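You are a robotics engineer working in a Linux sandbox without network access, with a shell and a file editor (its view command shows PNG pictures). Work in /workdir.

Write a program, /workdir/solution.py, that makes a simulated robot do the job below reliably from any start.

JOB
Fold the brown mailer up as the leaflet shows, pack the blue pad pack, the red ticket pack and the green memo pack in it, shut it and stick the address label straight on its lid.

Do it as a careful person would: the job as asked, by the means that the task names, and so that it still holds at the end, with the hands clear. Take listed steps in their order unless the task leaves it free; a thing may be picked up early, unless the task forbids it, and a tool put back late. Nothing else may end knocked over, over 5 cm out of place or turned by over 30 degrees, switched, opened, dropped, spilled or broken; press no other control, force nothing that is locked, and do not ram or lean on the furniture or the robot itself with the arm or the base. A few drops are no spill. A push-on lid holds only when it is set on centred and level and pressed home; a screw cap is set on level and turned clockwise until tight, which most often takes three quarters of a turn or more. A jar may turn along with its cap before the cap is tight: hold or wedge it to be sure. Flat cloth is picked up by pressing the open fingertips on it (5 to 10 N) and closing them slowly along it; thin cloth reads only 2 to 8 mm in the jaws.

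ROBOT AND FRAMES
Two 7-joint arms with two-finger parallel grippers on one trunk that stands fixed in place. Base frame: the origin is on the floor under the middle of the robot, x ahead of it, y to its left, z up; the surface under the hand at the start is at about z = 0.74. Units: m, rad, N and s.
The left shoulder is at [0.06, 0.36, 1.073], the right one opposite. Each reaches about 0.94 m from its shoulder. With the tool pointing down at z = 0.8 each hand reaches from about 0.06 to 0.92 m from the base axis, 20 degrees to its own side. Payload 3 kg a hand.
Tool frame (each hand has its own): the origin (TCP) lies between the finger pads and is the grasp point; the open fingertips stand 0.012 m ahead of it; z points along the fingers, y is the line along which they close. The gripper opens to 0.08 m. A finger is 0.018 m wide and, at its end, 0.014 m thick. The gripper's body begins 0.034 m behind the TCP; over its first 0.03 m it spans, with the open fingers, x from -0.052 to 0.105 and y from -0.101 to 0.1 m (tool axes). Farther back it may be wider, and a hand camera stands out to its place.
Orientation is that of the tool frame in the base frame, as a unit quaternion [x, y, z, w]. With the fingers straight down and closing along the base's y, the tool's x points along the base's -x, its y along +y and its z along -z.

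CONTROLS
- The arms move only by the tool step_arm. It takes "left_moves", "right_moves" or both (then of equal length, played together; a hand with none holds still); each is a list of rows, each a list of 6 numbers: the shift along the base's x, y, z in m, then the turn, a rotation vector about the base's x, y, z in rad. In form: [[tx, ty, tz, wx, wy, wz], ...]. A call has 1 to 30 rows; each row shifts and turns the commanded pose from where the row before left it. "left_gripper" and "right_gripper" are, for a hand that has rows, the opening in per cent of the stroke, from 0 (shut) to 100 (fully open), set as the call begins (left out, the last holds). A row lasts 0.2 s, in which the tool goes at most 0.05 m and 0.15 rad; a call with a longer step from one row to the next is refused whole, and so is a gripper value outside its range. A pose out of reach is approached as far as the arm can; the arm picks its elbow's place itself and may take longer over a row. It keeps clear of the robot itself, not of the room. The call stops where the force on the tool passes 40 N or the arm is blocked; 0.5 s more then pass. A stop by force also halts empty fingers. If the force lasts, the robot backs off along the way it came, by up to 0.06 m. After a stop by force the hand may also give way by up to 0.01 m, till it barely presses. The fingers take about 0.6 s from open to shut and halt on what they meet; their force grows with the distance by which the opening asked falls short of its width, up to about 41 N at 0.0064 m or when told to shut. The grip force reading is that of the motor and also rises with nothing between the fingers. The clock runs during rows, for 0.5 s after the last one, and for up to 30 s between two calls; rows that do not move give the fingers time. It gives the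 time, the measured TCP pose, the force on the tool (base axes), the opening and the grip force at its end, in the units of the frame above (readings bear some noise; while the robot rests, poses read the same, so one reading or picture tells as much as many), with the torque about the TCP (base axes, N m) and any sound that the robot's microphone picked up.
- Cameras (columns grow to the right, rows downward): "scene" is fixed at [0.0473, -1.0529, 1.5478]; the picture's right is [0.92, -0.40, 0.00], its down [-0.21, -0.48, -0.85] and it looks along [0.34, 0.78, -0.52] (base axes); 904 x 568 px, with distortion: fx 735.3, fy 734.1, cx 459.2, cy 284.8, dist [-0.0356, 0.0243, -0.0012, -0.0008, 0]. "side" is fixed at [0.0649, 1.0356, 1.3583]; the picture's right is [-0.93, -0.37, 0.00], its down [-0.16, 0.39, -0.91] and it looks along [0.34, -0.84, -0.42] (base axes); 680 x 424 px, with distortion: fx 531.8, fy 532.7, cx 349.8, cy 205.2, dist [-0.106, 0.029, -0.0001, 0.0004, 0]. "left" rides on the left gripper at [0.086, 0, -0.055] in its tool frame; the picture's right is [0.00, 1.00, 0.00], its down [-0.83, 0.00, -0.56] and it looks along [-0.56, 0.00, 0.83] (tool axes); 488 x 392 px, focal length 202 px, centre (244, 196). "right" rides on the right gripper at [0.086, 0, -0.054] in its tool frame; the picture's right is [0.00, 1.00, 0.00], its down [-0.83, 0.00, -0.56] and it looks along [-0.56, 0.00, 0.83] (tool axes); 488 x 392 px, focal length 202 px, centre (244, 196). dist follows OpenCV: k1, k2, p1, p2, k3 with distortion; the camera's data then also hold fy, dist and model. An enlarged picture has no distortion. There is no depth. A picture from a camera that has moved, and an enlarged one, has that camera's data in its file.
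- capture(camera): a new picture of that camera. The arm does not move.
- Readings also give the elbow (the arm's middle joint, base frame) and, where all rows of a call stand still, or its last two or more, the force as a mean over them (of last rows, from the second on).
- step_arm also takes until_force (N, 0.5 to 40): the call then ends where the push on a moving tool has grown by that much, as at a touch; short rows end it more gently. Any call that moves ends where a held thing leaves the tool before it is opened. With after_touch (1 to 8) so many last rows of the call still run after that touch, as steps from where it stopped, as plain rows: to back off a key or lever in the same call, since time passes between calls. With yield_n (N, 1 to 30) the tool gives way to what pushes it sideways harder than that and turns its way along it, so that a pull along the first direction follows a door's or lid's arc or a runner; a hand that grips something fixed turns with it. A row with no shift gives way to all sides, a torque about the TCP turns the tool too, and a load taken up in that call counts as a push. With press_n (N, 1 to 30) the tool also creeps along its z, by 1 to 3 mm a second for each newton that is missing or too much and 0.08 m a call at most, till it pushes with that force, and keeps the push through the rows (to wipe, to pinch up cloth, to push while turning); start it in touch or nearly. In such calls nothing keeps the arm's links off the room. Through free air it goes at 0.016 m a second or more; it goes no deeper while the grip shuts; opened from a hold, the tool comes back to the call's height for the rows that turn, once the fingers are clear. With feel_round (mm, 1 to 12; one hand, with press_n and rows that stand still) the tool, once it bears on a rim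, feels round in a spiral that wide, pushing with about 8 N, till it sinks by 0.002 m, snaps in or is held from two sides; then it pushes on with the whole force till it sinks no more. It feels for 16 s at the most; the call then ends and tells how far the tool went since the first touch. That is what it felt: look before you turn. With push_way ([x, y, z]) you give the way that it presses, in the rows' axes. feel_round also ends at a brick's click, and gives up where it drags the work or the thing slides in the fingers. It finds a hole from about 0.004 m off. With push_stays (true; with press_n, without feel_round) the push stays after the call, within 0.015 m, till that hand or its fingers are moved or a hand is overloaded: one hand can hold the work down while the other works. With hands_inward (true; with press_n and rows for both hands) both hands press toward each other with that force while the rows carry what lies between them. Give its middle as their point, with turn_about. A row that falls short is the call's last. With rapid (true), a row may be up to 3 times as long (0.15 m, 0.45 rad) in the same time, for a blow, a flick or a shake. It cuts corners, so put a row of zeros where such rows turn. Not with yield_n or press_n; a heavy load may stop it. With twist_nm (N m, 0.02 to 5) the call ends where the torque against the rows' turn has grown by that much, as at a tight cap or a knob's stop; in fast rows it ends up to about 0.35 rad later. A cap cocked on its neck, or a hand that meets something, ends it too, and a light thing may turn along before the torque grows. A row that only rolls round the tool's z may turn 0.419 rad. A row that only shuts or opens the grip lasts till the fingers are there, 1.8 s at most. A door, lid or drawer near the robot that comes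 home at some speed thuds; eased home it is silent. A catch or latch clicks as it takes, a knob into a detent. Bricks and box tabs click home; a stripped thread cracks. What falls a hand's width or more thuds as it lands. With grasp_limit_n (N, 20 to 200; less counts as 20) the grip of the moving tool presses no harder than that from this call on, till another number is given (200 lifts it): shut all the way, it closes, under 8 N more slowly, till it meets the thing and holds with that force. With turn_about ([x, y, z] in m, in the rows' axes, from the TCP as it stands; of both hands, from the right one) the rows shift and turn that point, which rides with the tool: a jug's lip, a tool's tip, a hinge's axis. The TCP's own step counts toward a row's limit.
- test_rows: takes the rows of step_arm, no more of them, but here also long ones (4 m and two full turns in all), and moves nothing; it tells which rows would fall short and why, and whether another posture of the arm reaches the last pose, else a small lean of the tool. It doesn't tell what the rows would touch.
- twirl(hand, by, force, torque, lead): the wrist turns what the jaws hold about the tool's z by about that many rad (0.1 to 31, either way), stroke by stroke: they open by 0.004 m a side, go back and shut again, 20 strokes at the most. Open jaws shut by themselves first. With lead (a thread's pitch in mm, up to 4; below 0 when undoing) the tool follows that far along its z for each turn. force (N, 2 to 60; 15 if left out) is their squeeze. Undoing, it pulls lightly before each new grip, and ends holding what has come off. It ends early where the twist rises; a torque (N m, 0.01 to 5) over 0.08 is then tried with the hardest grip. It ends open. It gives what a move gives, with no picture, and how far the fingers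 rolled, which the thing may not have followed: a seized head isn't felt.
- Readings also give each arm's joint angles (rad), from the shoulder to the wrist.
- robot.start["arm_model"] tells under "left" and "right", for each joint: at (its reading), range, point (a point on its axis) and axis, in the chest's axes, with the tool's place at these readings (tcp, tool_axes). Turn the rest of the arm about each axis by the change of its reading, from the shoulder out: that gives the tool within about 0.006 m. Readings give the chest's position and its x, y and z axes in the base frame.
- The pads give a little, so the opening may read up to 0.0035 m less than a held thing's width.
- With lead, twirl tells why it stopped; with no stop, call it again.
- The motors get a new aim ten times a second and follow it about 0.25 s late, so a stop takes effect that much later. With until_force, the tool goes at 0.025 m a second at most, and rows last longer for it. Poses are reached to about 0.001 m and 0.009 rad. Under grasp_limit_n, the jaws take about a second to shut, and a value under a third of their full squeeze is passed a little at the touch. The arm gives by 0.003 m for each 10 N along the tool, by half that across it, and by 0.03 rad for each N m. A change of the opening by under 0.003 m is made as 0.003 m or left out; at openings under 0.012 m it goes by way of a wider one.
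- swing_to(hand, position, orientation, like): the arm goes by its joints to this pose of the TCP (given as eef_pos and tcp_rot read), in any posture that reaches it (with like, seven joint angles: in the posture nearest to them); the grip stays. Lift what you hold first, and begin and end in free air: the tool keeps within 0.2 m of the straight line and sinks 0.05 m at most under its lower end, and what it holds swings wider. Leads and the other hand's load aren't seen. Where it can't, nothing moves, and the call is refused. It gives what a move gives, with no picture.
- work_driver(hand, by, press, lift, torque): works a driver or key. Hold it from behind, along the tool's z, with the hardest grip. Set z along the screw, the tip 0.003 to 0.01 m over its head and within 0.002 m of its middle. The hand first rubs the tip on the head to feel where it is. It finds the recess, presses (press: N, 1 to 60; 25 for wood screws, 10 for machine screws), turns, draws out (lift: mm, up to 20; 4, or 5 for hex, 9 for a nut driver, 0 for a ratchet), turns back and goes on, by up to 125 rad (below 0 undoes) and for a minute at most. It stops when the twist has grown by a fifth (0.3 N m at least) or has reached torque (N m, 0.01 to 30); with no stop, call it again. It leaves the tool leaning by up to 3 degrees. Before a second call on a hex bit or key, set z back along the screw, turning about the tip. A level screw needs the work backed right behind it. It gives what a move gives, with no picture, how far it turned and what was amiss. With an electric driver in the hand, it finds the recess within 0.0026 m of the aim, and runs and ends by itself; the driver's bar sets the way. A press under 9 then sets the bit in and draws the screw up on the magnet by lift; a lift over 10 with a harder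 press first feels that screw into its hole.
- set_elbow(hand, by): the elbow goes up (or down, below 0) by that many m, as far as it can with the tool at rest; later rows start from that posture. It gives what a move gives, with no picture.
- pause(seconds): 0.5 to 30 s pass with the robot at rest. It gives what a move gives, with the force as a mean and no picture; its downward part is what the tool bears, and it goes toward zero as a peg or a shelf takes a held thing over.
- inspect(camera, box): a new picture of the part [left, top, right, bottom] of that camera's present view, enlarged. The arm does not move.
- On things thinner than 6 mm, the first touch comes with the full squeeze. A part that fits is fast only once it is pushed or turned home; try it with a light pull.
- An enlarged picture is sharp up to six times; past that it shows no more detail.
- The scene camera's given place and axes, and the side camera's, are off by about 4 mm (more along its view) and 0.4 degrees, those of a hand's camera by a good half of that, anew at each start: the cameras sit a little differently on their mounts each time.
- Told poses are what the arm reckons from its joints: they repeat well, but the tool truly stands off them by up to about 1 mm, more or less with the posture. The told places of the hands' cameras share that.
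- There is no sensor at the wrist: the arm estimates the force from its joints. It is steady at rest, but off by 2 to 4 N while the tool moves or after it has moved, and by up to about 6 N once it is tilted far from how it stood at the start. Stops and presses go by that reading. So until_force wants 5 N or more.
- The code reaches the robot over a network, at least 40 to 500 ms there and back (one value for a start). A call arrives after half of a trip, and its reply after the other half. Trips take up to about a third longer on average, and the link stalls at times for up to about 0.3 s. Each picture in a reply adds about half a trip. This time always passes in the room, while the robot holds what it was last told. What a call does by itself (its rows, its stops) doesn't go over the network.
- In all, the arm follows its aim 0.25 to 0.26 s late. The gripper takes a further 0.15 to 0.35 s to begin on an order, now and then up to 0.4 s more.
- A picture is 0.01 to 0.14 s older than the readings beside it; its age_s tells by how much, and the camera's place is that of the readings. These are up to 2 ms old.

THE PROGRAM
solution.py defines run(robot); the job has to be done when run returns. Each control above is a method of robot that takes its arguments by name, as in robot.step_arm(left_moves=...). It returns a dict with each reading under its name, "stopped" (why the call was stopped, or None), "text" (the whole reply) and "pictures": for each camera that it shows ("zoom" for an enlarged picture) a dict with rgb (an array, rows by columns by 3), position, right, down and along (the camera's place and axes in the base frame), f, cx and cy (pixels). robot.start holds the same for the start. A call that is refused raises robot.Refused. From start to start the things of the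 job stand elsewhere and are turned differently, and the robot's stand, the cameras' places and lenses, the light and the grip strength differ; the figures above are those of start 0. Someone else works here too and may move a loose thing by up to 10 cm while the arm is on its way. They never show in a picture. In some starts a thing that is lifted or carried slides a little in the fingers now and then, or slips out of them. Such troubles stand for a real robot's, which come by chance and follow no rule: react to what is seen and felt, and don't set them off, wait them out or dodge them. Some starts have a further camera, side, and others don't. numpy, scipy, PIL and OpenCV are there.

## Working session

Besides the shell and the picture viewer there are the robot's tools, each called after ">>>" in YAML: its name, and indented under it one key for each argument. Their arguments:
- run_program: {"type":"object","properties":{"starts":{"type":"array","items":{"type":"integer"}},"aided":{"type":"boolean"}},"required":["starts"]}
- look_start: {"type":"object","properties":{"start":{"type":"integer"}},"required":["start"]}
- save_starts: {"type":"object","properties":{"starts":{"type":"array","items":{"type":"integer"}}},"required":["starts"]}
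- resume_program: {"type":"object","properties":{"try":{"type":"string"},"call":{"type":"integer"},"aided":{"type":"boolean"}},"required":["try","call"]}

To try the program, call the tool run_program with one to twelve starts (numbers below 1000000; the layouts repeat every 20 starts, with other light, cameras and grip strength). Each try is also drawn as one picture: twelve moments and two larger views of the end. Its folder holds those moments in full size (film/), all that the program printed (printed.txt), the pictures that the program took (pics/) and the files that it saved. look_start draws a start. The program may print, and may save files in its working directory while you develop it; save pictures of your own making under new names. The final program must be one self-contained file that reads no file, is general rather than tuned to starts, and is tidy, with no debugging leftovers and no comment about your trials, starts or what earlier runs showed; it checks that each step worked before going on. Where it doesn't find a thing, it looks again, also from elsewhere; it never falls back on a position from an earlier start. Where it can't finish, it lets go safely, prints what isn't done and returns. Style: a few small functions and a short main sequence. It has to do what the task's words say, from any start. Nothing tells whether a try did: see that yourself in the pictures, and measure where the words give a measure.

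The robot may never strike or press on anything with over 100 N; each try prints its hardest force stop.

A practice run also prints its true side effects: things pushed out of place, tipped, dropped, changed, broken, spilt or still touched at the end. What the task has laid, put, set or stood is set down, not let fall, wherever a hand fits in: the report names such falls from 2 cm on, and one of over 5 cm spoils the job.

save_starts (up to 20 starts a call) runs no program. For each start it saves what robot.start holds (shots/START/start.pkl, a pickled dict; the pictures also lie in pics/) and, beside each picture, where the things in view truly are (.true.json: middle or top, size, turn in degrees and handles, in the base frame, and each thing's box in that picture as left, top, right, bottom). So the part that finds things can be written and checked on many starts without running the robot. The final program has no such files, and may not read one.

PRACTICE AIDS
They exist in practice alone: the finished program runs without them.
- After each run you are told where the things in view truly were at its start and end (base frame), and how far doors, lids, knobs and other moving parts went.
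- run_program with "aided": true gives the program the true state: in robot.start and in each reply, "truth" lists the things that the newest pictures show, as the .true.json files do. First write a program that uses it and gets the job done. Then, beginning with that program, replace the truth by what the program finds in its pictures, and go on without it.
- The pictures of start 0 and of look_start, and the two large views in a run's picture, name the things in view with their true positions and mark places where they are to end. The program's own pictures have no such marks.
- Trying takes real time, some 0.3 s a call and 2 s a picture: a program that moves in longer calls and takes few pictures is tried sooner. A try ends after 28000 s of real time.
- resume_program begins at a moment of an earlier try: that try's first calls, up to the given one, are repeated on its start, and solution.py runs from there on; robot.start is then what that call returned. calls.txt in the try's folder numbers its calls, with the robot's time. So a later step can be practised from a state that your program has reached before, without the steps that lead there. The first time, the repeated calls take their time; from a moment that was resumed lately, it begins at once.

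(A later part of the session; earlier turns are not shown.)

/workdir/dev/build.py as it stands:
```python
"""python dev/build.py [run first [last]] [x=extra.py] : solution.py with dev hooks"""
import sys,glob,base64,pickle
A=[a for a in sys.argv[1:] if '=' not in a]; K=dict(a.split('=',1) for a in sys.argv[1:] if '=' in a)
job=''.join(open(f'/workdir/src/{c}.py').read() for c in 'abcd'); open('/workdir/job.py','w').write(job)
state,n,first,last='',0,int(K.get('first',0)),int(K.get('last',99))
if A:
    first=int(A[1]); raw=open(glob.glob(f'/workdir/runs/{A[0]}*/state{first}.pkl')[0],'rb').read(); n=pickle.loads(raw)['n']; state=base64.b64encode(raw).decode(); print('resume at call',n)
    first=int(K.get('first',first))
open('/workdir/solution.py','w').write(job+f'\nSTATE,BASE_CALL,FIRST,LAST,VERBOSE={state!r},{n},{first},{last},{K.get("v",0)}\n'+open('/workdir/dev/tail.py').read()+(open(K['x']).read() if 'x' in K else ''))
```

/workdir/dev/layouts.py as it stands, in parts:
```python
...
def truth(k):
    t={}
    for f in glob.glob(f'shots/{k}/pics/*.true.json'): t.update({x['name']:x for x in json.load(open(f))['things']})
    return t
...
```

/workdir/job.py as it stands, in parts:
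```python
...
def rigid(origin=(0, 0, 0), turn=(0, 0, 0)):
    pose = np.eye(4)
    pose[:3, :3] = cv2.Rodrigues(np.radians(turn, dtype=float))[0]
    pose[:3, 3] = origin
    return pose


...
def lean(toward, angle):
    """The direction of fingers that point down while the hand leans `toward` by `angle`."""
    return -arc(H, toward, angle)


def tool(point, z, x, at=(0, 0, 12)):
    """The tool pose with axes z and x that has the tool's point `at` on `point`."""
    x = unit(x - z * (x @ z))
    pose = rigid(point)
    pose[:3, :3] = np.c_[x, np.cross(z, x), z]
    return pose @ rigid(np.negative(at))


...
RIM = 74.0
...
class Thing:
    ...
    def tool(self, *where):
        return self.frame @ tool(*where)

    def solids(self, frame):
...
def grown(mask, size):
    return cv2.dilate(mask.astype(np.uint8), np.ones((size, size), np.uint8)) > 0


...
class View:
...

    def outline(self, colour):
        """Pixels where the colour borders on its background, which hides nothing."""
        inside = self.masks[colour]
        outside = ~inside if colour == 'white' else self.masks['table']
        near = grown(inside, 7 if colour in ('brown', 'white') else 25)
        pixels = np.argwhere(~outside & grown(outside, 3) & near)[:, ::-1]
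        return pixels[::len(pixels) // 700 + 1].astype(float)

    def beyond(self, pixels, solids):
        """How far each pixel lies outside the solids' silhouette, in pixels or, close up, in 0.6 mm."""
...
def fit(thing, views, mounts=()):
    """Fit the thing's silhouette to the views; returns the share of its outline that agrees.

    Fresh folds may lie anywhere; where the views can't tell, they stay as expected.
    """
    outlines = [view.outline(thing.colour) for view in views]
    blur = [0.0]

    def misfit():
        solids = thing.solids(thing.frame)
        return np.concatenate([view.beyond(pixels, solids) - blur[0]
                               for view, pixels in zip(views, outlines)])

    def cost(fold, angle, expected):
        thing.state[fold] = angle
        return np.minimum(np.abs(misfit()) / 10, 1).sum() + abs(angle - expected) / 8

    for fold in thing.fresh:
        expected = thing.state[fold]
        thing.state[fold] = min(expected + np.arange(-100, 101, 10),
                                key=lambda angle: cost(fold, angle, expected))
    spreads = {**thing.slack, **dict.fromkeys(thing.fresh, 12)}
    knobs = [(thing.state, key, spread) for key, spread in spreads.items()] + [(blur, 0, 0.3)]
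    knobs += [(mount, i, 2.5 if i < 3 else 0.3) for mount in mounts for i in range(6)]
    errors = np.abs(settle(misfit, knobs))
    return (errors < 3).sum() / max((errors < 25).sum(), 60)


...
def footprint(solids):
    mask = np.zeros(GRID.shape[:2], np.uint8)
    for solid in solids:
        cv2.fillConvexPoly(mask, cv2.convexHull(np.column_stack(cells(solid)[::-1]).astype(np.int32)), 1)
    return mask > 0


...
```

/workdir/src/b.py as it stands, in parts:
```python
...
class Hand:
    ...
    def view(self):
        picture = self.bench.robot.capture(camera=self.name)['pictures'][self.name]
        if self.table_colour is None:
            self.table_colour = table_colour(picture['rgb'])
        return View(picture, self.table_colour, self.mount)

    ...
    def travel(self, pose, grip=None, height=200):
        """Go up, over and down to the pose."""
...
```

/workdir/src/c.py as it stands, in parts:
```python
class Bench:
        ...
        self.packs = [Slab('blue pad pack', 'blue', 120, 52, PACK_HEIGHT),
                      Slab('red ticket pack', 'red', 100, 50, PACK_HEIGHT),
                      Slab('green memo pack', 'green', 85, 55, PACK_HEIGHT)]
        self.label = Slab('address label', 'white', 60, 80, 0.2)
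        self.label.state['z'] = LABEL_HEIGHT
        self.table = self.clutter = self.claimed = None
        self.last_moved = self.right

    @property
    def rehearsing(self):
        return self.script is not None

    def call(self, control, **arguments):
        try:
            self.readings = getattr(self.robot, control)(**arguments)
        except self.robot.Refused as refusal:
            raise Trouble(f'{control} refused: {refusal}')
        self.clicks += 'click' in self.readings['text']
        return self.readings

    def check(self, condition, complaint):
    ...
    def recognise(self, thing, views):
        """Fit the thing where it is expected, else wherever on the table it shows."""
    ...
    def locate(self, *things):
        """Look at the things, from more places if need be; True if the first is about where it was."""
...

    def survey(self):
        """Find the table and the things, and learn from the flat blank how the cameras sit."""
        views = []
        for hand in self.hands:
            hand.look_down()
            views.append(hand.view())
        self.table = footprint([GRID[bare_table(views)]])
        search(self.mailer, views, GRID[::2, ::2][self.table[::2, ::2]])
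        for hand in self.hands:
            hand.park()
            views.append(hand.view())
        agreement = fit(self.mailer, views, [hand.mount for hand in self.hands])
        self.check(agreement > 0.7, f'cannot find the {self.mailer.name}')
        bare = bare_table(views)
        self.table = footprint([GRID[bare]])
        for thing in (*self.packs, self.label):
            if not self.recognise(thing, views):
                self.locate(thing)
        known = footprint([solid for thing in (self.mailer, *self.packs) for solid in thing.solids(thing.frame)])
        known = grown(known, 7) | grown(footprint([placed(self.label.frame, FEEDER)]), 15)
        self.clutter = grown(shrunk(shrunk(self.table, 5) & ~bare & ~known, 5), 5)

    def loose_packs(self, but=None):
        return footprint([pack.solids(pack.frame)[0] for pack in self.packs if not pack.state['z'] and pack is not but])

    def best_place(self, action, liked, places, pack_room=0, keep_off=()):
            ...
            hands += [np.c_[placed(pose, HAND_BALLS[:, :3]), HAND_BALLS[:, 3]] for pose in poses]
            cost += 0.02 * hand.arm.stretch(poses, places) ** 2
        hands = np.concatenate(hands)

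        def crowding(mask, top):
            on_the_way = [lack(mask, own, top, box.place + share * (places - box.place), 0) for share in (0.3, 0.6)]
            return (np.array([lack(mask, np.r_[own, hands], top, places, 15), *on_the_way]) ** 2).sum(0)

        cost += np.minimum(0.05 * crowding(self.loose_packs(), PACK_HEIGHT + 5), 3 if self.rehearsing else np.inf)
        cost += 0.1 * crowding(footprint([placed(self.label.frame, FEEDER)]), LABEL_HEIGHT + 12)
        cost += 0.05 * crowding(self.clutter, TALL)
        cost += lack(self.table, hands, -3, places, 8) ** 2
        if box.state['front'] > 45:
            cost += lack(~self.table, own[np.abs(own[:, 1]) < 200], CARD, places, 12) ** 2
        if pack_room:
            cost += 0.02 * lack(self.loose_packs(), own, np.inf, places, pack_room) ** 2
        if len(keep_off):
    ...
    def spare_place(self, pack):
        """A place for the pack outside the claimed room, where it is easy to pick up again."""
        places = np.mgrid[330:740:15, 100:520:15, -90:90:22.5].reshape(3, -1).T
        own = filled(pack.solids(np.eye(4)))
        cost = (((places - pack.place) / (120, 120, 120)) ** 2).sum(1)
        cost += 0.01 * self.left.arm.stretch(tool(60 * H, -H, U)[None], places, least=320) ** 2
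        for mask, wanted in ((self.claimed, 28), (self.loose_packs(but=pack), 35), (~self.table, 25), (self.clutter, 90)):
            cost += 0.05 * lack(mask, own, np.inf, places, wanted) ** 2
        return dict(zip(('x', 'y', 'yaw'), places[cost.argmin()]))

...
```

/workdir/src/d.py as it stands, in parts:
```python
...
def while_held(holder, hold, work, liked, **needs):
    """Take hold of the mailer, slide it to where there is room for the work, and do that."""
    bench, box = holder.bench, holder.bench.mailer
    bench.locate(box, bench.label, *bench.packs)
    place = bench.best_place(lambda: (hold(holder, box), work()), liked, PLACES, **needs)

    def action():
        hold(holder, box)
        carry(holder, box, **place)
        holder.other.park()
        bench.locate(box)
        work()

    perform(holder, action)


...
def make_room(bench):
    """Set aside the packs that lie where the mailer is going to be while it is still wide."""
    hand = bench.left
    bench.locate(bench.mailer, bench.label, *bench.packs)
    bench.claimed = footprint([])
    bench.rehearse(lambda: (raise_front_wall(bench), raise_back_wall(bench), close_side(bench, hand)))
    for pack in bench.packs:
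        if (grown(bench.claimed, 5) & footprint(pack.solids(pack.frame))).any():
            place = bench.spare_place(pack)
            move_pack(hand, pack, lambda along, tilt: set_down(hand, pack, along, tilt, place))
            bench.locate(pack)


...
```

```bash
cd /workdir; python - <<'EOF'
import sys; sys.path.insert(0,'dev'); from sub import sub
s=open('src/d.py').read()
s=s.replace("bench.locate(box, bench.label, *bench.packs)","bench.locate_all()").replace("bench.locate(bench.mailer, bench.label, *bench.packs)","bench.locate_all()")
open('src/d.py','w').write(s)
sub('c',"""    def survey(self):""","""    def locate_all(self):
        self.locate(self.mailer, self.label, *self.loose_packs)

    def survey(self):""")
sub('c',"""    def loose_packs(self, but=None):
        return footprint([pack.solids(pack.frame)[0] for pack in self.packs if not pack.state['z'] and pack is not but])
""","""    def under_packs(self, but=None):
        return footprint([pack.solids(pack.frame)[0] for pack in self.loose_packs if pack is not but])
""")
sub('c',"""    def call(self, control""","""    @property
    def loose_packs(self):
        return [pack for pack in self.packs if not pack.state['z']]

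    def call(self, control""")
s=open('src/c.py').read()
s=s.replace("self.loose_packs()","self.under_packs()").replace("self.loose_packs(but","self.under_packs(but")
open('src/c.py','w').write(s)
EOF
python dev/build.py 067 10 v=1
```

```text
resume at call 430
```

>>> resume_program:
  try: "067_start18"
  call: 430
  aided: true

```text
start 18: the program ran to its end; ended at 1185 s after 78 calls; force stops 0; side effects: blue pad pack was let fall 3 cm into its place; picture: runs/068_start18/film.png
truly, at the start (base frame, m): brown mailer middle [0.395, -0.028, 0.741], turned -95.0 degrees; blue pad pack middle [0.601, 0.227, 0.748], turned -161.0 degrees; brown mailer inside top [0.399, -0.029, 0.743], turned -95.0 degrees; red ticket pack middle [0.578, 0.139, 0.748], turned 178.0 degrees; green memo pack middle [0.365, 0.236, 0.748], turned -151.0 degrees; address label middle [0.562, -0.269, 0.816], turned -122.0 degrees; label feeder middle [0.606, -0.298, 0.777], turned -122.0 degrees; brown mailer right lid wing middle [0.558, -0.14, 0.741], turned to 0.0 degrees (shut 90.0, open 0.0); brown mailer right back ear middle [0.472, -0.138, 0.741], turned to 0.0 degrees (shut 90.0, open 0.0); brown mailer tuck flap middle [0.648, -0.049, 0.741], turned to -0.0 degrees (shut 90.0, open 0.0); brown mailer lid middle [0.567, -0.043, 0.741], turned to -0.0 degrees (shut 90.0, open 0.0); brown mailer left inner wall middle [0.411, 0.167, 0.741], turned to -0.0 degrees (shut 90.0, open 0.0); brown mailer back wall middle [0.482, -0.036, 0.741], turned to -0.0 degrees (shut 90.0, open 0.0); brown mailer left wall top middle [0.408, 0.129, 0.741], turned to -0.0 degrees (shut 90.0, open 0.0); brown mailer right wall top middle [0.382, -0.186, 0.741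], turned to -0.0 degrees (shut 90.0, open 0.0); brown mailer right outer wall middle [0.385, -0.147, 0.741], turned to -0.0 degrees (shut 90.0, open 0.0)
truly, at the end (base frame, m): brown mailer middle [0.497, -0.019, 0.741], turned -90.0 degrees; blue pad pack middle [0.498, -0.019, 0.751], turned -91.0 degrees; brown mailer inside top [0.501, -0.019, 0.743], turned -90.0 degrees; red ticket pack middle [0.498, -0.02, 0.767], turned -90.0 degrees; green memo pack middle [0.498, -0.021, 0.783], turned -91.0 degrees; address label middle [0.501, -0.043, 0.812], turned -100.0 degrees; label feeder middle [0.606, -0.298, 0.777], turned -122.0 degrees; brown mailer right wall top middle [0.497, -0.099, 0.813], turned to 88.9 degrees (shut 90.0, open 0.0); brown mailer left wall top middle [0.497, 0.061, 0.813], turned to 86.2 degrees (shut 90.0, open 0.0); brown mailer right outer wall middle [0.497, -0.102, 0.777], turned to 89.6 degrees (shut 90.0, open 0.0); brown mailer left outer wall middle [0.497, 0.065, 0.777], turned to 89.6 degrees (shut 90.0, open 0.0); brown mailer right front ear middle [0.468, -0.099, 0.776], turned to 89.6 degrees (shut 90.0, open 0.0); brown mailer left front ear middle [0.468, 0.061, 0.776], turned to 89.5 degrees (shut 90.0, open 0.0); brown mailer right inner wall middle [0.497, -0.095, 0.778], turned to 90.6 degrees (shut 90.0, open 0.0); brown mailer left lid wing middle [0.5, 0.052, 0.784], turned to 92.2 degrees (shut 90.0, open 0.0); brown mailer right lid wing middle [0.499, -0.088, 0.784], turned to 95.9 degrees (shut 90.0, open 0.0)
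truly, parts that move: brown mailer right lid wing turns from 90 (shut) to 0 (open) degrees: 0 at the start, -12.2 to 171.8 on the way, 95.9 at the end; brown mailer right back ear turns from 90 (shut) to 0 (open) degrees: 0 at the start, -22 to 165.4 on the way, 89.8 at the end; brown mailer tuck flap turns from 90 (shut) to 0 (open) degrees: -0 at the start, -0 to 114.3 on the way, 88.1 at the end; brown mailer lid turns from 90 (shut) to 0 (open) degrees: -0 at the start, -102.5 to 91.5 on the way, 91.5 at the end; brown mailer left inner wall turns from 90 (shut) to 0 (open) degrees: -0 at the start, -0 to 110.7 on the way, 93.2 at the end; brown mailer back wall turns from 90 (shut) to 0 (open) degrees: -0 at the start, -0 to 145.9 on the way, 91.1 at the end; brown mailer left wall top turns from 90 (shut) to 0 (open) degrees: -0 at the start, -0 to 93.2 on the way, 86.2 at the end; brown mailer right wall top turns from 90 (shut) to 0 (open) degrees: -0 at the start, -0.4 to 99.1 on the way, 88.9 at the end
== 10 stick the label on #430 1009s cpu 0
 #432 1009s stick_label brown [496.2 -18.5  -0.1] q1.00 s0.98 err[ 0.2  0.5 -0.1] lwing=96/92 rwing=100/96 rtop=84/89
 #432 1009s stick_label white [ 560.8 -270.2  -32.4] q0.92 s1.00 err[-1.2 -1.2 -0.4]
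 #434 1009s locate_all brown [496.2 -18.4  -0.1] q1.00 s0.98 err[ 0.2  0.6 -0.1] lwing=96/92 rwing=100/96 rtop=84/89
 #434 1009s locate_all white [ 560.8 -270.1  -32.3] q0.94 s1.00 err[-1.2 -1.1 -0.3]
  place [498.2   1.6  -0.1]
 #438 1021s peel white NOT FOUND [ 560.8 -270.1  -32.3] q0.59 s1.00 err[-1.2 -1.1 -0.3]
 #441 1031s peel white NOT FOUND [ 560.8 -270.1  -32.3] q0.59 s1.00 err[-1.2 -1.1 -0.3]
stick the label on: cannot find the address label
 #446 1043s stick_label brown [496.  -18.1  -0. ] q1.00 s0.98 err[ 0.   0.9 -0. ] lwing=96/92 rwing=100/96 rtop=84/89 rinner=96/91
 #446 1043s stick_label white [ 560.9 -270.1  -32.3] q0.95 s1.00 err[-1.1 -1.1 -0.3]
 #448 1043s locate_all brown [496.1 -18.2  -0.1] q1.00 s0.98 err[ 0.1  0.8 -0.1] lwing=96/92 rwing=100/96 rtop=84/89 rinner=96/91
 #448 1043s locate_all white [ 560.9 -270.1  -32.3] q0.88 s1.00 err[-1.1 -1.1 -0.3]
  place [498.1   1.8  -0.1]
 #451 1052s peel white [ 562.3 -268.8  -31.9] q0.67 s1.00 err[0.3 0.2 0.1]
   #453 peel right F [-0.9  4.8 15.4]
END #508 1185s cpu 8
```

View /workdir/runs/068_start18/film.png

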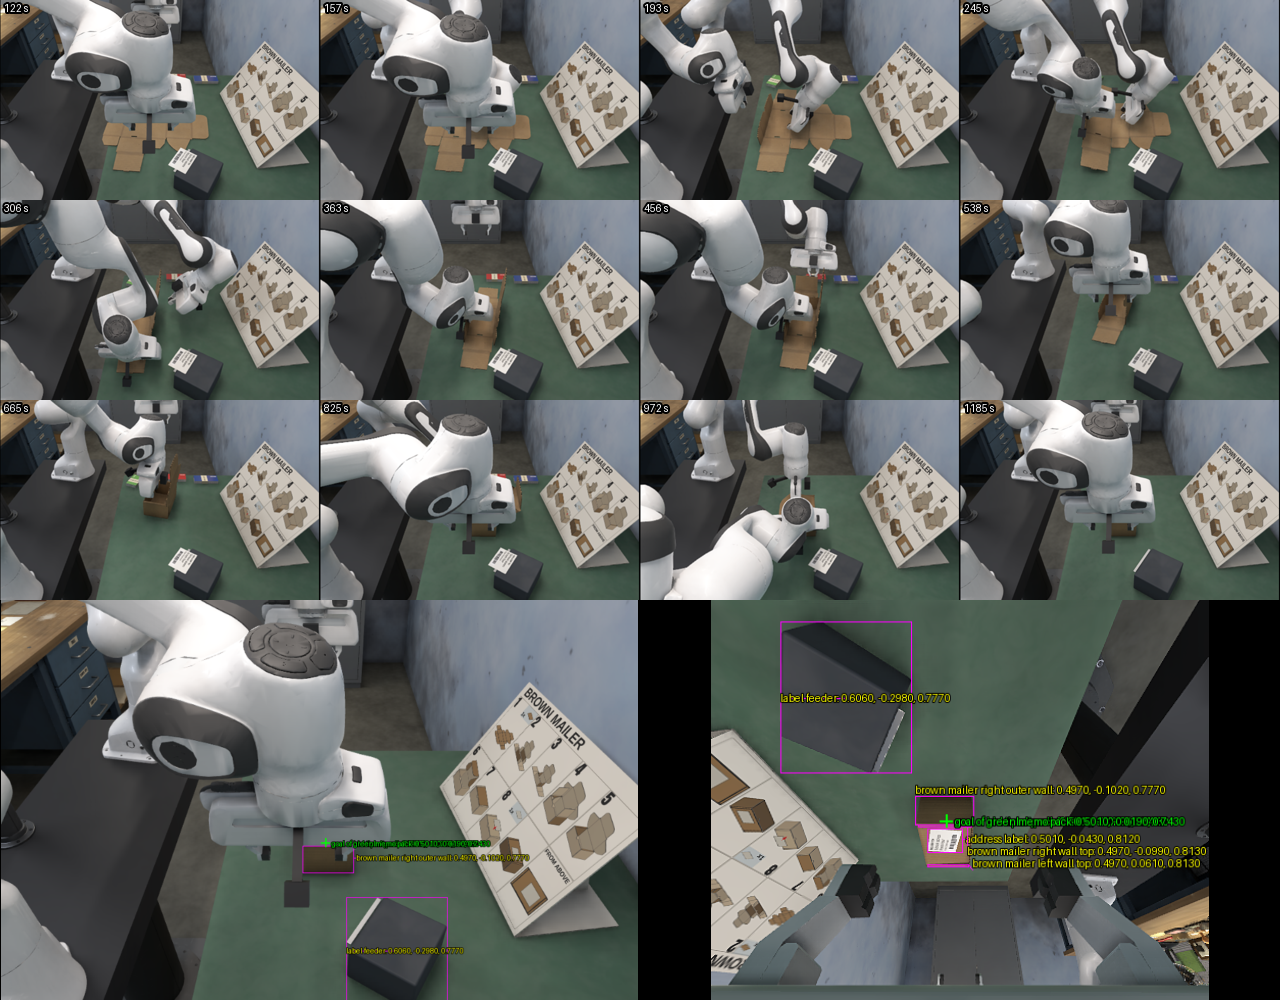

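```bash
cd /workdir; cat dev/replay.py; ls runs/068_start18/pics | tail -14; sed -n 449,470p runs/068_start18/calls.txt | tr '\n' ';'
```

```text
"""python dev/replay.py run call [colour] : redo a look, draw it"""
import sys,glob,pickle,time; sys.path[:0]=['/workdir','/workdir/dev']
from job import *; from tools import load
np.set_printoptions(precision=1,suppress=True,linewidth=200)
SHORT=lambda n:(n.replace('brown mailer ','').replace('lid wing','wing').replace('wall top','top').replace(' wall','').replace(' flap',''))
def pictures(d):
    calls=[int(l.split()[0]) for l in open(d+'/calls.txt') if l.split()[-1] in('capture','inspect')]
    fs=sorted(f for f in glob.glob(d+'/pics/*.png') if '/000_' not in f)
    return dict(zip(calls[len(calls)-len(fs):],fs))
def looks(d):
    P=pictures(d)
    for L in pickle.load(open(d+'/looks.pkl','rb')):
        L['files']=[P[c] for c,h in L['views']]; L['dir']=d; yield L
def restore(L):
    pics=[load(f) for f in L['files']]; views=[View(p,L['cams'][h][1],L['cams'][h][0]) for p,(c,h) in zip(pics,L['views'])]
    B=L['before']; th=Thing(B['name'],B['colour'],mailer_panels() if B['colour']=='brown' else B['panels']); th.state.update(B['state']); th.slack=dict(B['slack']); th.fresh=list(B['fresh'])
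    return th,views,pics
def draw(views,th,pics,sc=.75):
    F=[]
    for v,p in zip(views,pics):
        im=cv2.resize(p['rgb'][:,:,::-1],None,fx=2,fy=2)
        for s in th.solids(th.frame): cv2.polylines(im,[cv2.convexHull(np.clip(v.project(v.seen(s)),-3000,3000).astype(np.float32)).astype(np.int32)],True,(255,255,0),1)
        for x,y in v.outline(th.colour).astype(int): cv2.circle(im,(int(x),int(y)),2,(255,0,255),-1)
        F.append(cv2.resize(im,None,fx=sc,fy=sc,interpolation=cv2.INTER_AREA))
    return F
def sheet(F,cols=2):
    F=F+[F[0]*0]*(-len(F)%cols); cv2.imwrite('/workdir/pics/a.png',np.vstack([np.hstack(F[i:i+cols]) for i in range(0,len(F),cols)]))
def versus(th,T):
    t=T.get(th.name); o=''
    if t: e=th.place-[1000*t['centre'][0],1000*t['centre'][1],t['yaw']+90*(th.colour in('brown','white'))]; e[2]=(e[2]+90)%180-90; o=f"err{e} tilt{th.state['pitch']:.0f}/{t['tilt']}"
    now={SHORT(n):t['now'] for n,t in T.items() if 'now' in t}
    return o+' '+' '.join(f'{k}={th.state[k]:.0f}/{now[k]:.0f}' for k in th.panels if k in now and (k in th.fresh or abs(now[k]-th.state[k])>3))
if __name__=='__main__':
    d=glob.glob(f'/workdir/runs/{sys.argv[1]}*')[0]; F=[]; col=(sys.argv[3:] or ['brown'])[0]
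    for n in eval(sys.argv[2]+','):
        L=[L for L in looks(d) if L['n']==n and L['before']['colour']==col][0]; th,views,pics=restore(L)
        q=fit(th,views); print(n,th.place,f'q{q:.2f} s{showing(th,views):.2f}',versus(th,L['truth'])); F+=draw(views,th,pics)
    sheet(F)
496_left.json
496_left.png
501_right.json
501_right.png
502_left.json
502_left.png
503_right.json
503_right.png
504_left.json
504_left.png
506_right.json
506_right.png
507_left.json
507_left.png
449 1051.8 s step_arm;450 1052.1 s capture;451 1052.4 s capture;452 1055.5 s step_arm;453 1058.4 s step_arm;454 1065.2 s step_arm;455 1067.1 s step_arm;456 1068.8 s step_arm;457 1072.0 s step_arm;458 1074.5 s step_arm;459 1079.2 s step_arm;460 1080.6 s swing_to;461 1085.5 s step_arm;462 1087.2 s step_arm;463 1089.4 s step_arm;464 1090.7 s step_arm;465 1092.4 s step_arm;466 1094.8 s step_arm;467 1096.1 s step_arm;468 1097.4 s step_arm;469 1099.6 s step_arm;470 1102.2 s step_arm;
```

```bash
cd /workdir; python dev/replay.py 068 438,451 white
```

```text
438 [ 562.8 -268.1  -31.6] q0.60 s1.00 err[0.8 0.9 0.4] tilt0/0 
451 [ 562.3 -268.8  -31.9] q0.67 s1.00 err[0.3 0.2 0.1] tilt0/0 
```

View /workdir/pics/a.png

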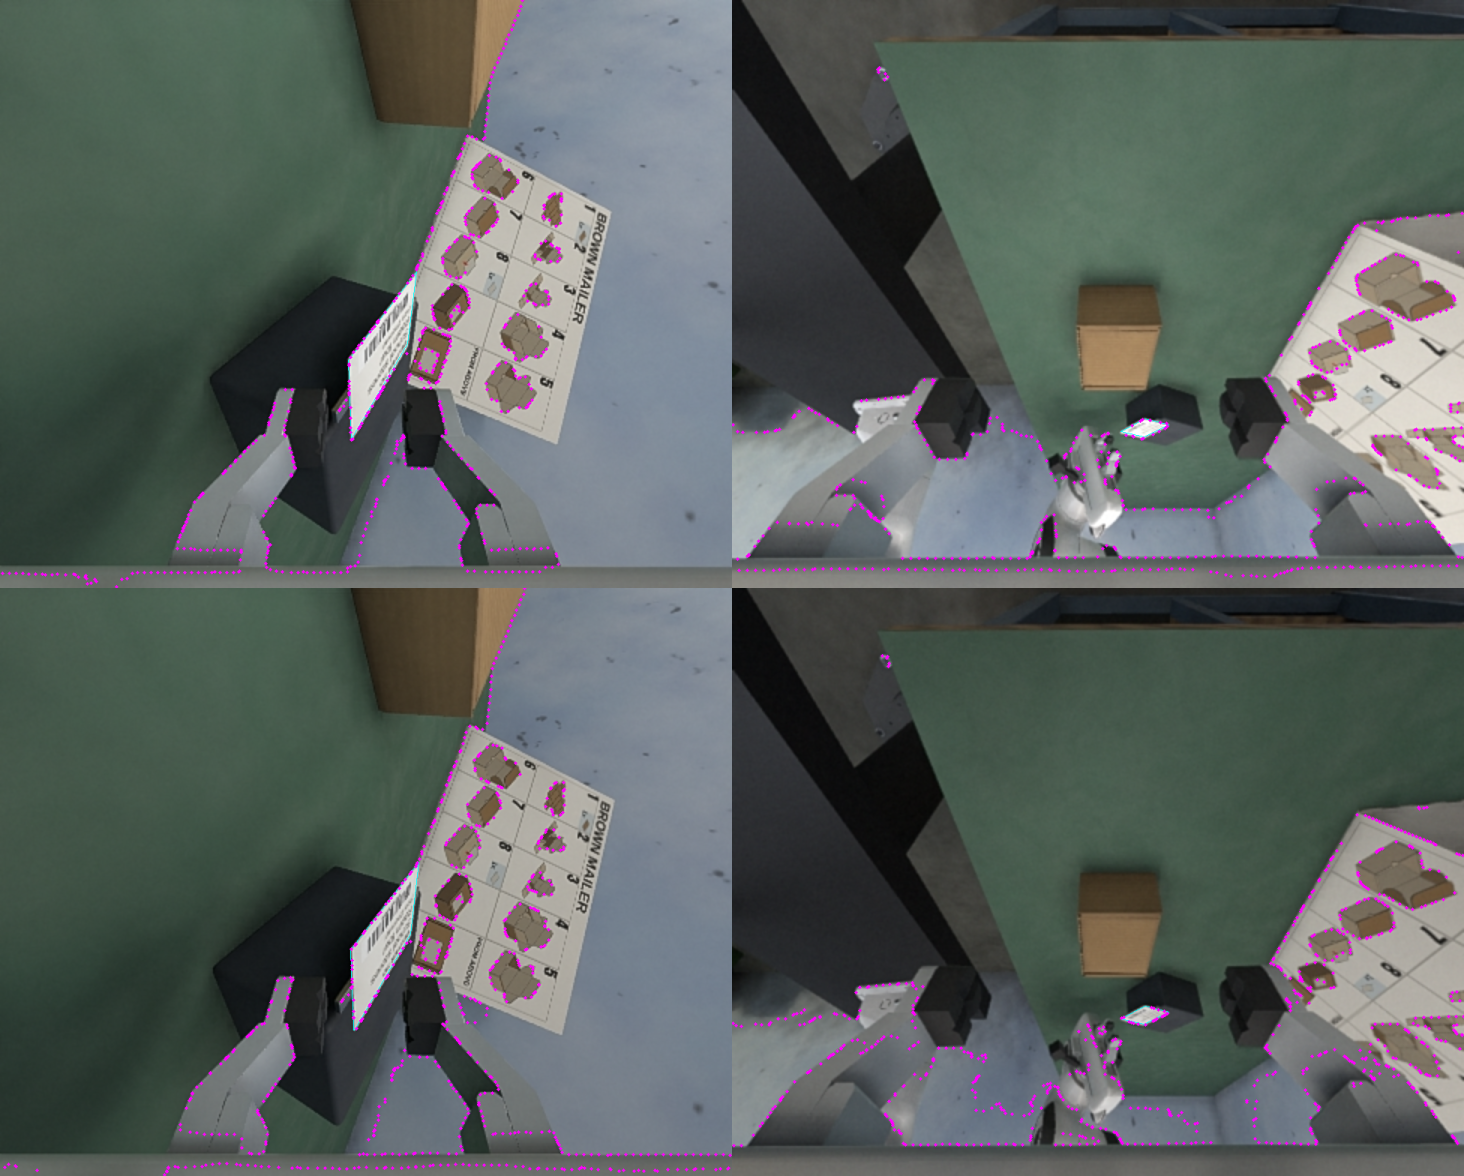

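```bash
cd /workdir; python - <<'EOF'
import sys; sys.path.insert(0,'dev'); from sub import sub
sub('a','''    def outline(self, colour):
        """Pixels where the colour borders on its background, which hides nothing."""
        inside = self.masks[colour]
        outside = ~inside if colour == 'white' else self.masks['table']
        near = grown(inside, 7 if colour in ('brown', 'white') else 25)
        pixels = np.argwhere(~outside & grown(outside, 3) & near)[:, ::-1]
        return pixels[::len(pixels) // 700 + 1].astype(float)
''','''    def outline(self, thing):
        """Pixels, in the thing's neighbourhood, where its colour borders on a background that hides nothing."""
        inside, outside = self.masks[thing.colour], self.masks['table']
        if thing.colour == 'white':
            outside = grown(outside | self.masks['dark'] | self.masks['brown'], 5) & ~inside
        near = grown(inside, {'white': 1, 'brown': 7}.get(thing.colour, 25))
        pixels = np.argwhere(~outside & grown(outside, 3) & near)[:, ::-1].astype(float)
        pixels = pixels[self.beyond(pixels, thing.solids(thing.frame)) < 150]
        return pixels[::len(pixels) // 700 + 1]
''')
sub('a',"view.outline(thing.colour) for","view.outline(thing) for")
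sub('/workdir/dev/replay.py',"v.outline(th.colour)","v.outline(th)")
EOF
cat > dev/e.py <<'EOF'
def SETUP(bench):
    box, label = bench.mailer, bench.label
    label.state.update(x=box.state['x'], y=box.state['y'] - 20, z=RIM, yaw=box.state['yaw'])
    def look():
        views = [h.view() for h in bench.hands]
        for vs in (views, views[:1], views[1:]):
            s = dict(label.state); bench.recognise(label, vs); label.state.update(s)
        print(bench.robot.truth['address label'])
    look()
    spot = box.frame @ rigid(RIM * H - 20 * V)
    bench.left.travel(spot @ tool((0, 60, 90), lean(V, 10), V)); look()
EOF
python dev/build.py 067 10 v=1 last=0 x=dev/e.py;  python dev/replay.py 068 438,451 white
```

```text
resume at call 430
438 [ 563.  -268.1  -31.9] q0.67 s1.00 err[1.  0.9 0.1] tilt0/0 
451 [ 562.2 -268.7  -32. ] q0.71 s1.00 err[ 0.2  0.3 -0. ] tilt0/0 
```

>>> resume_program:
  try: "068_start18"
  call: 459
  aided: true

```text
start 18: the program ran to its end; ended at 1085 s after 5 calls; force stops 0; side effects: address label is still touched; blue pad pack was let fall 3 cm into its place; picture: runs/069_start18/film.png
truly, at the start (base frame, m): brown mailer middle [0.395, -0.028, 0.741], turned -95.0 degrees; blue pad pack middle [0.601, 0.227, 0.748], turned -161.0 degrees; brown mailer inside top [0.399, -0.029, 0.743], turned -95.0 degrees; red ticket pack middle [0.578, 0.139, 0.748], turned 178.0 degrees; green memo pack middle [0.365, 0.236, 0.748], turned -151.0 degrees; address label middle [0.562, -0.269, 0.816], turned -122.0 degrees; label feeder middle [0.606, -0.298, 0.777], turned -122.0 degrees; brown mailer right lid wing middle [0.558, -0.14, 0.741], turned to 0.0 degrees (shut 90.0, open 0.0); brown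 mailer right back ear middle [0.472, -0.138, 0.741], turned to 0.0 degrees (shut 90.0, open 0.0); brown mailer tuck flap middle [0.648, -0.049, 0.741], turned to -0.0 degrees (shut 90.0, open 0.0); brown mailer lid middle [0.567, -0.043, 0.741], turned to -0.0 degrees (shut 90.0, open 0.0); brown mailer left inner wall middle [0.411, 0.167, 0.741], turned to -0.0 degrees (shut 90.0, open 0.0); brown mailer back wall middle [0.482, -0.036, 0.741], turned to -0.0 degrees (shut 90.0, open 0.0); brown mailer left wall top middle [0.408, 0.129, 0.741], turned to -0.0 degrees (shut 90.0, open 0.0); brown mailer right wall top middle [0.382, -0.186, 0.741], turned to -0.0 degrees (shut 90.0, open 0.0); brown mailer right outer wall middle [0.385, -0.147, 0.741], turned to -0.0 degrees (shut 90.0, open 0.0)
truly, at the end (base frame, m): brown mailer middle [0.497, -0.018, 0.741], turned -90.0 degrees; address label middle [0.501, -0.039, 0.825], turned -100.0 degrees; brown mailer right wall top middle [0.496, -0.099, 0.813], turned to 88.9 degrees (shut 90.0, open 0.0); brown mailer right lid wing middle [0.498, -0.088, 0.785], turned to 95.9 degrees (shut 90.0, open 0.0); brown mailer lid middle [0.497, -0.018, 0.811], turned to 90.7 degrees (shut 90.0, open 0.0); brown mailer right front ear middle [0.467, -0.098, 0.776], turned to 89.7 degrees (shut 90.0, open 0.0); brown mailer right inner wall middle [0.496, -0.095, 0.778], turned to 90.6 degrees (shut 90.0, open 0.0); brown mailer right outer wall middle [0.496, -0.102, 0.777], turned to 89.6 degrees (shut 90.0, open 0.0); brown mailer tuck flap middle [0.448, -0.018, 0.778], turned to 88.9 degrees (shut 90.0, open 0.0); brown mailer front wall middle [0.445, -0.018, 0.777], turned to 89.5 degrees (shut 90.0, open 0.0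); brown mailer back wall middle [0.548, -0.019, 0.777], turned to 90.8 degrees (shut 90.0, open 0.0); brown mailer left wall top middle [0.497, 0.062, 0.813], turned to 86.2 degrees (shut 90.0, open 0.0); brown mailer left lid wing middle [0.499, 0.053, 0.785], turned to 92.2 degrees (shut 90.0, open 0.0); brown mailer left inner wall middle [0.497, 0.058, 0.778], turned to 93.2 degrees (shut 90.0, open 0.0); brown mailer left outer wall middle [0.497, 0.065, 0.777], turned to 89.6 degrees (shut 90.0, open 0.0); label feeder middle [0.606, -0.298, 0.777], turned -122.0 degrees
truly, parts that move: brown mailer right lid wing turns from 90 (shut) to 0 (open) degrees: 0 at the start, 0 to 95.9 on the way, 95.9 at the end; brown mailer right back ear turns from 90 (shut) to 0 (open) degrees: 0 at the start, 0 to 0 on the way, 0 at the end; brown mailer tuck flap turns from 90 (shut) to 0 (open) degrees: -0 at the start, -0 to 88.9 on the way, 88.9 at the end; brown mailer lid turns from 90 (shut) to 0 (open) degrees: -0 at the start, -0 to 90.7 on the way, 90.7 at the end; brown mailer left inner wall turns from 90 (shut) to 0 (open) degrees: -0 at the start, -0 to 93.2 on the way, 93.2 at the end; brown mailer back wall turns from 90 (shut) to 0 (open) degrees: -0 at the start, -0 to 90.8 on the way, 90.8 at the end; brown mailer left wall top turns from 90 (shut) to 0 (open) degrees: -0 at the start, -0 to 86.2 on the way, 86.2 at the end; brown mailer right wall top turns from 90 (shut) to 0 (open) degrees: -0 at the start, -0 to 88.9 on the way, 88.9 at the end
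 #432 1079s look white NOT FOUND [496.8 -38.5  -0.1] q0.29 s0.92 err[-4.2  0.5  9.9] tilt9
 #432 1079s look white NOT FOUND [496.8 -38.5  -0.1] q0.18 s0.42 err[-4.2  0.5  9.9] tilt9
 #432 1079s look white [500.8 -41.4  -7.2] q0.60 s1.00 err[-0.2 -2.4  2.8] tilt9
{'name': 'address label', 'centre': [0.501, -0.039, 0.825], 'size': [0.08, 0.06, 0.0], 'yaw': -100.0, 'tilt': 9, 'foot_top_z': [0.812, 0.837], 'when': 432}
 #435 1085s look white NOT FOUND [496.8 -38.5  -0.1] q0.33 s0.83 err[-4.2  0.5  9.9] tilt9
 #435 1085s look white NOT FOUND [496.8 -38.5  -0.1] q0.15 s0.42 err[-4.2  0.5  9.9] tilt9
 #435 1085s look white [500.9 -39.7  -9.5] q0.65 s0.92 err[-0.1 -0.7  0.5] tilt9
{'name': 'address label', 'centre': [0.501, -0.039, 0.825], 'size': [0.08, 0.06, 0.0], 'yaw': -100.0, 'tilt': 9, 'foot_top_z': [0.812, 0.837], 'when': 435}
END #435 1085s cpu 5
```

```bash
cd /workdir; ls runs/069_start18/pics; python - <<'EOF'
import cv2,glob,numpy as np
fs=sorted(glob.glob('/workdir/runs/069_start18/pics/*.png'))[-4:]
F=[cv2.resize(cv2.imread(f),None,fx=1.4,fy=1.4,interpolation=cv2.INTER_CUBIC) for f in fs]
cv2.imwrite('/workdir/pics/a.png',np.vstack([np.hstack(F[:2]),np.hstack(F[2:])]))
EOF
```

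```text
518_right.json
518_right.png
519_left.json
519_left.png
521_right.json
521_right.png
522_left.json
522_left.png
```

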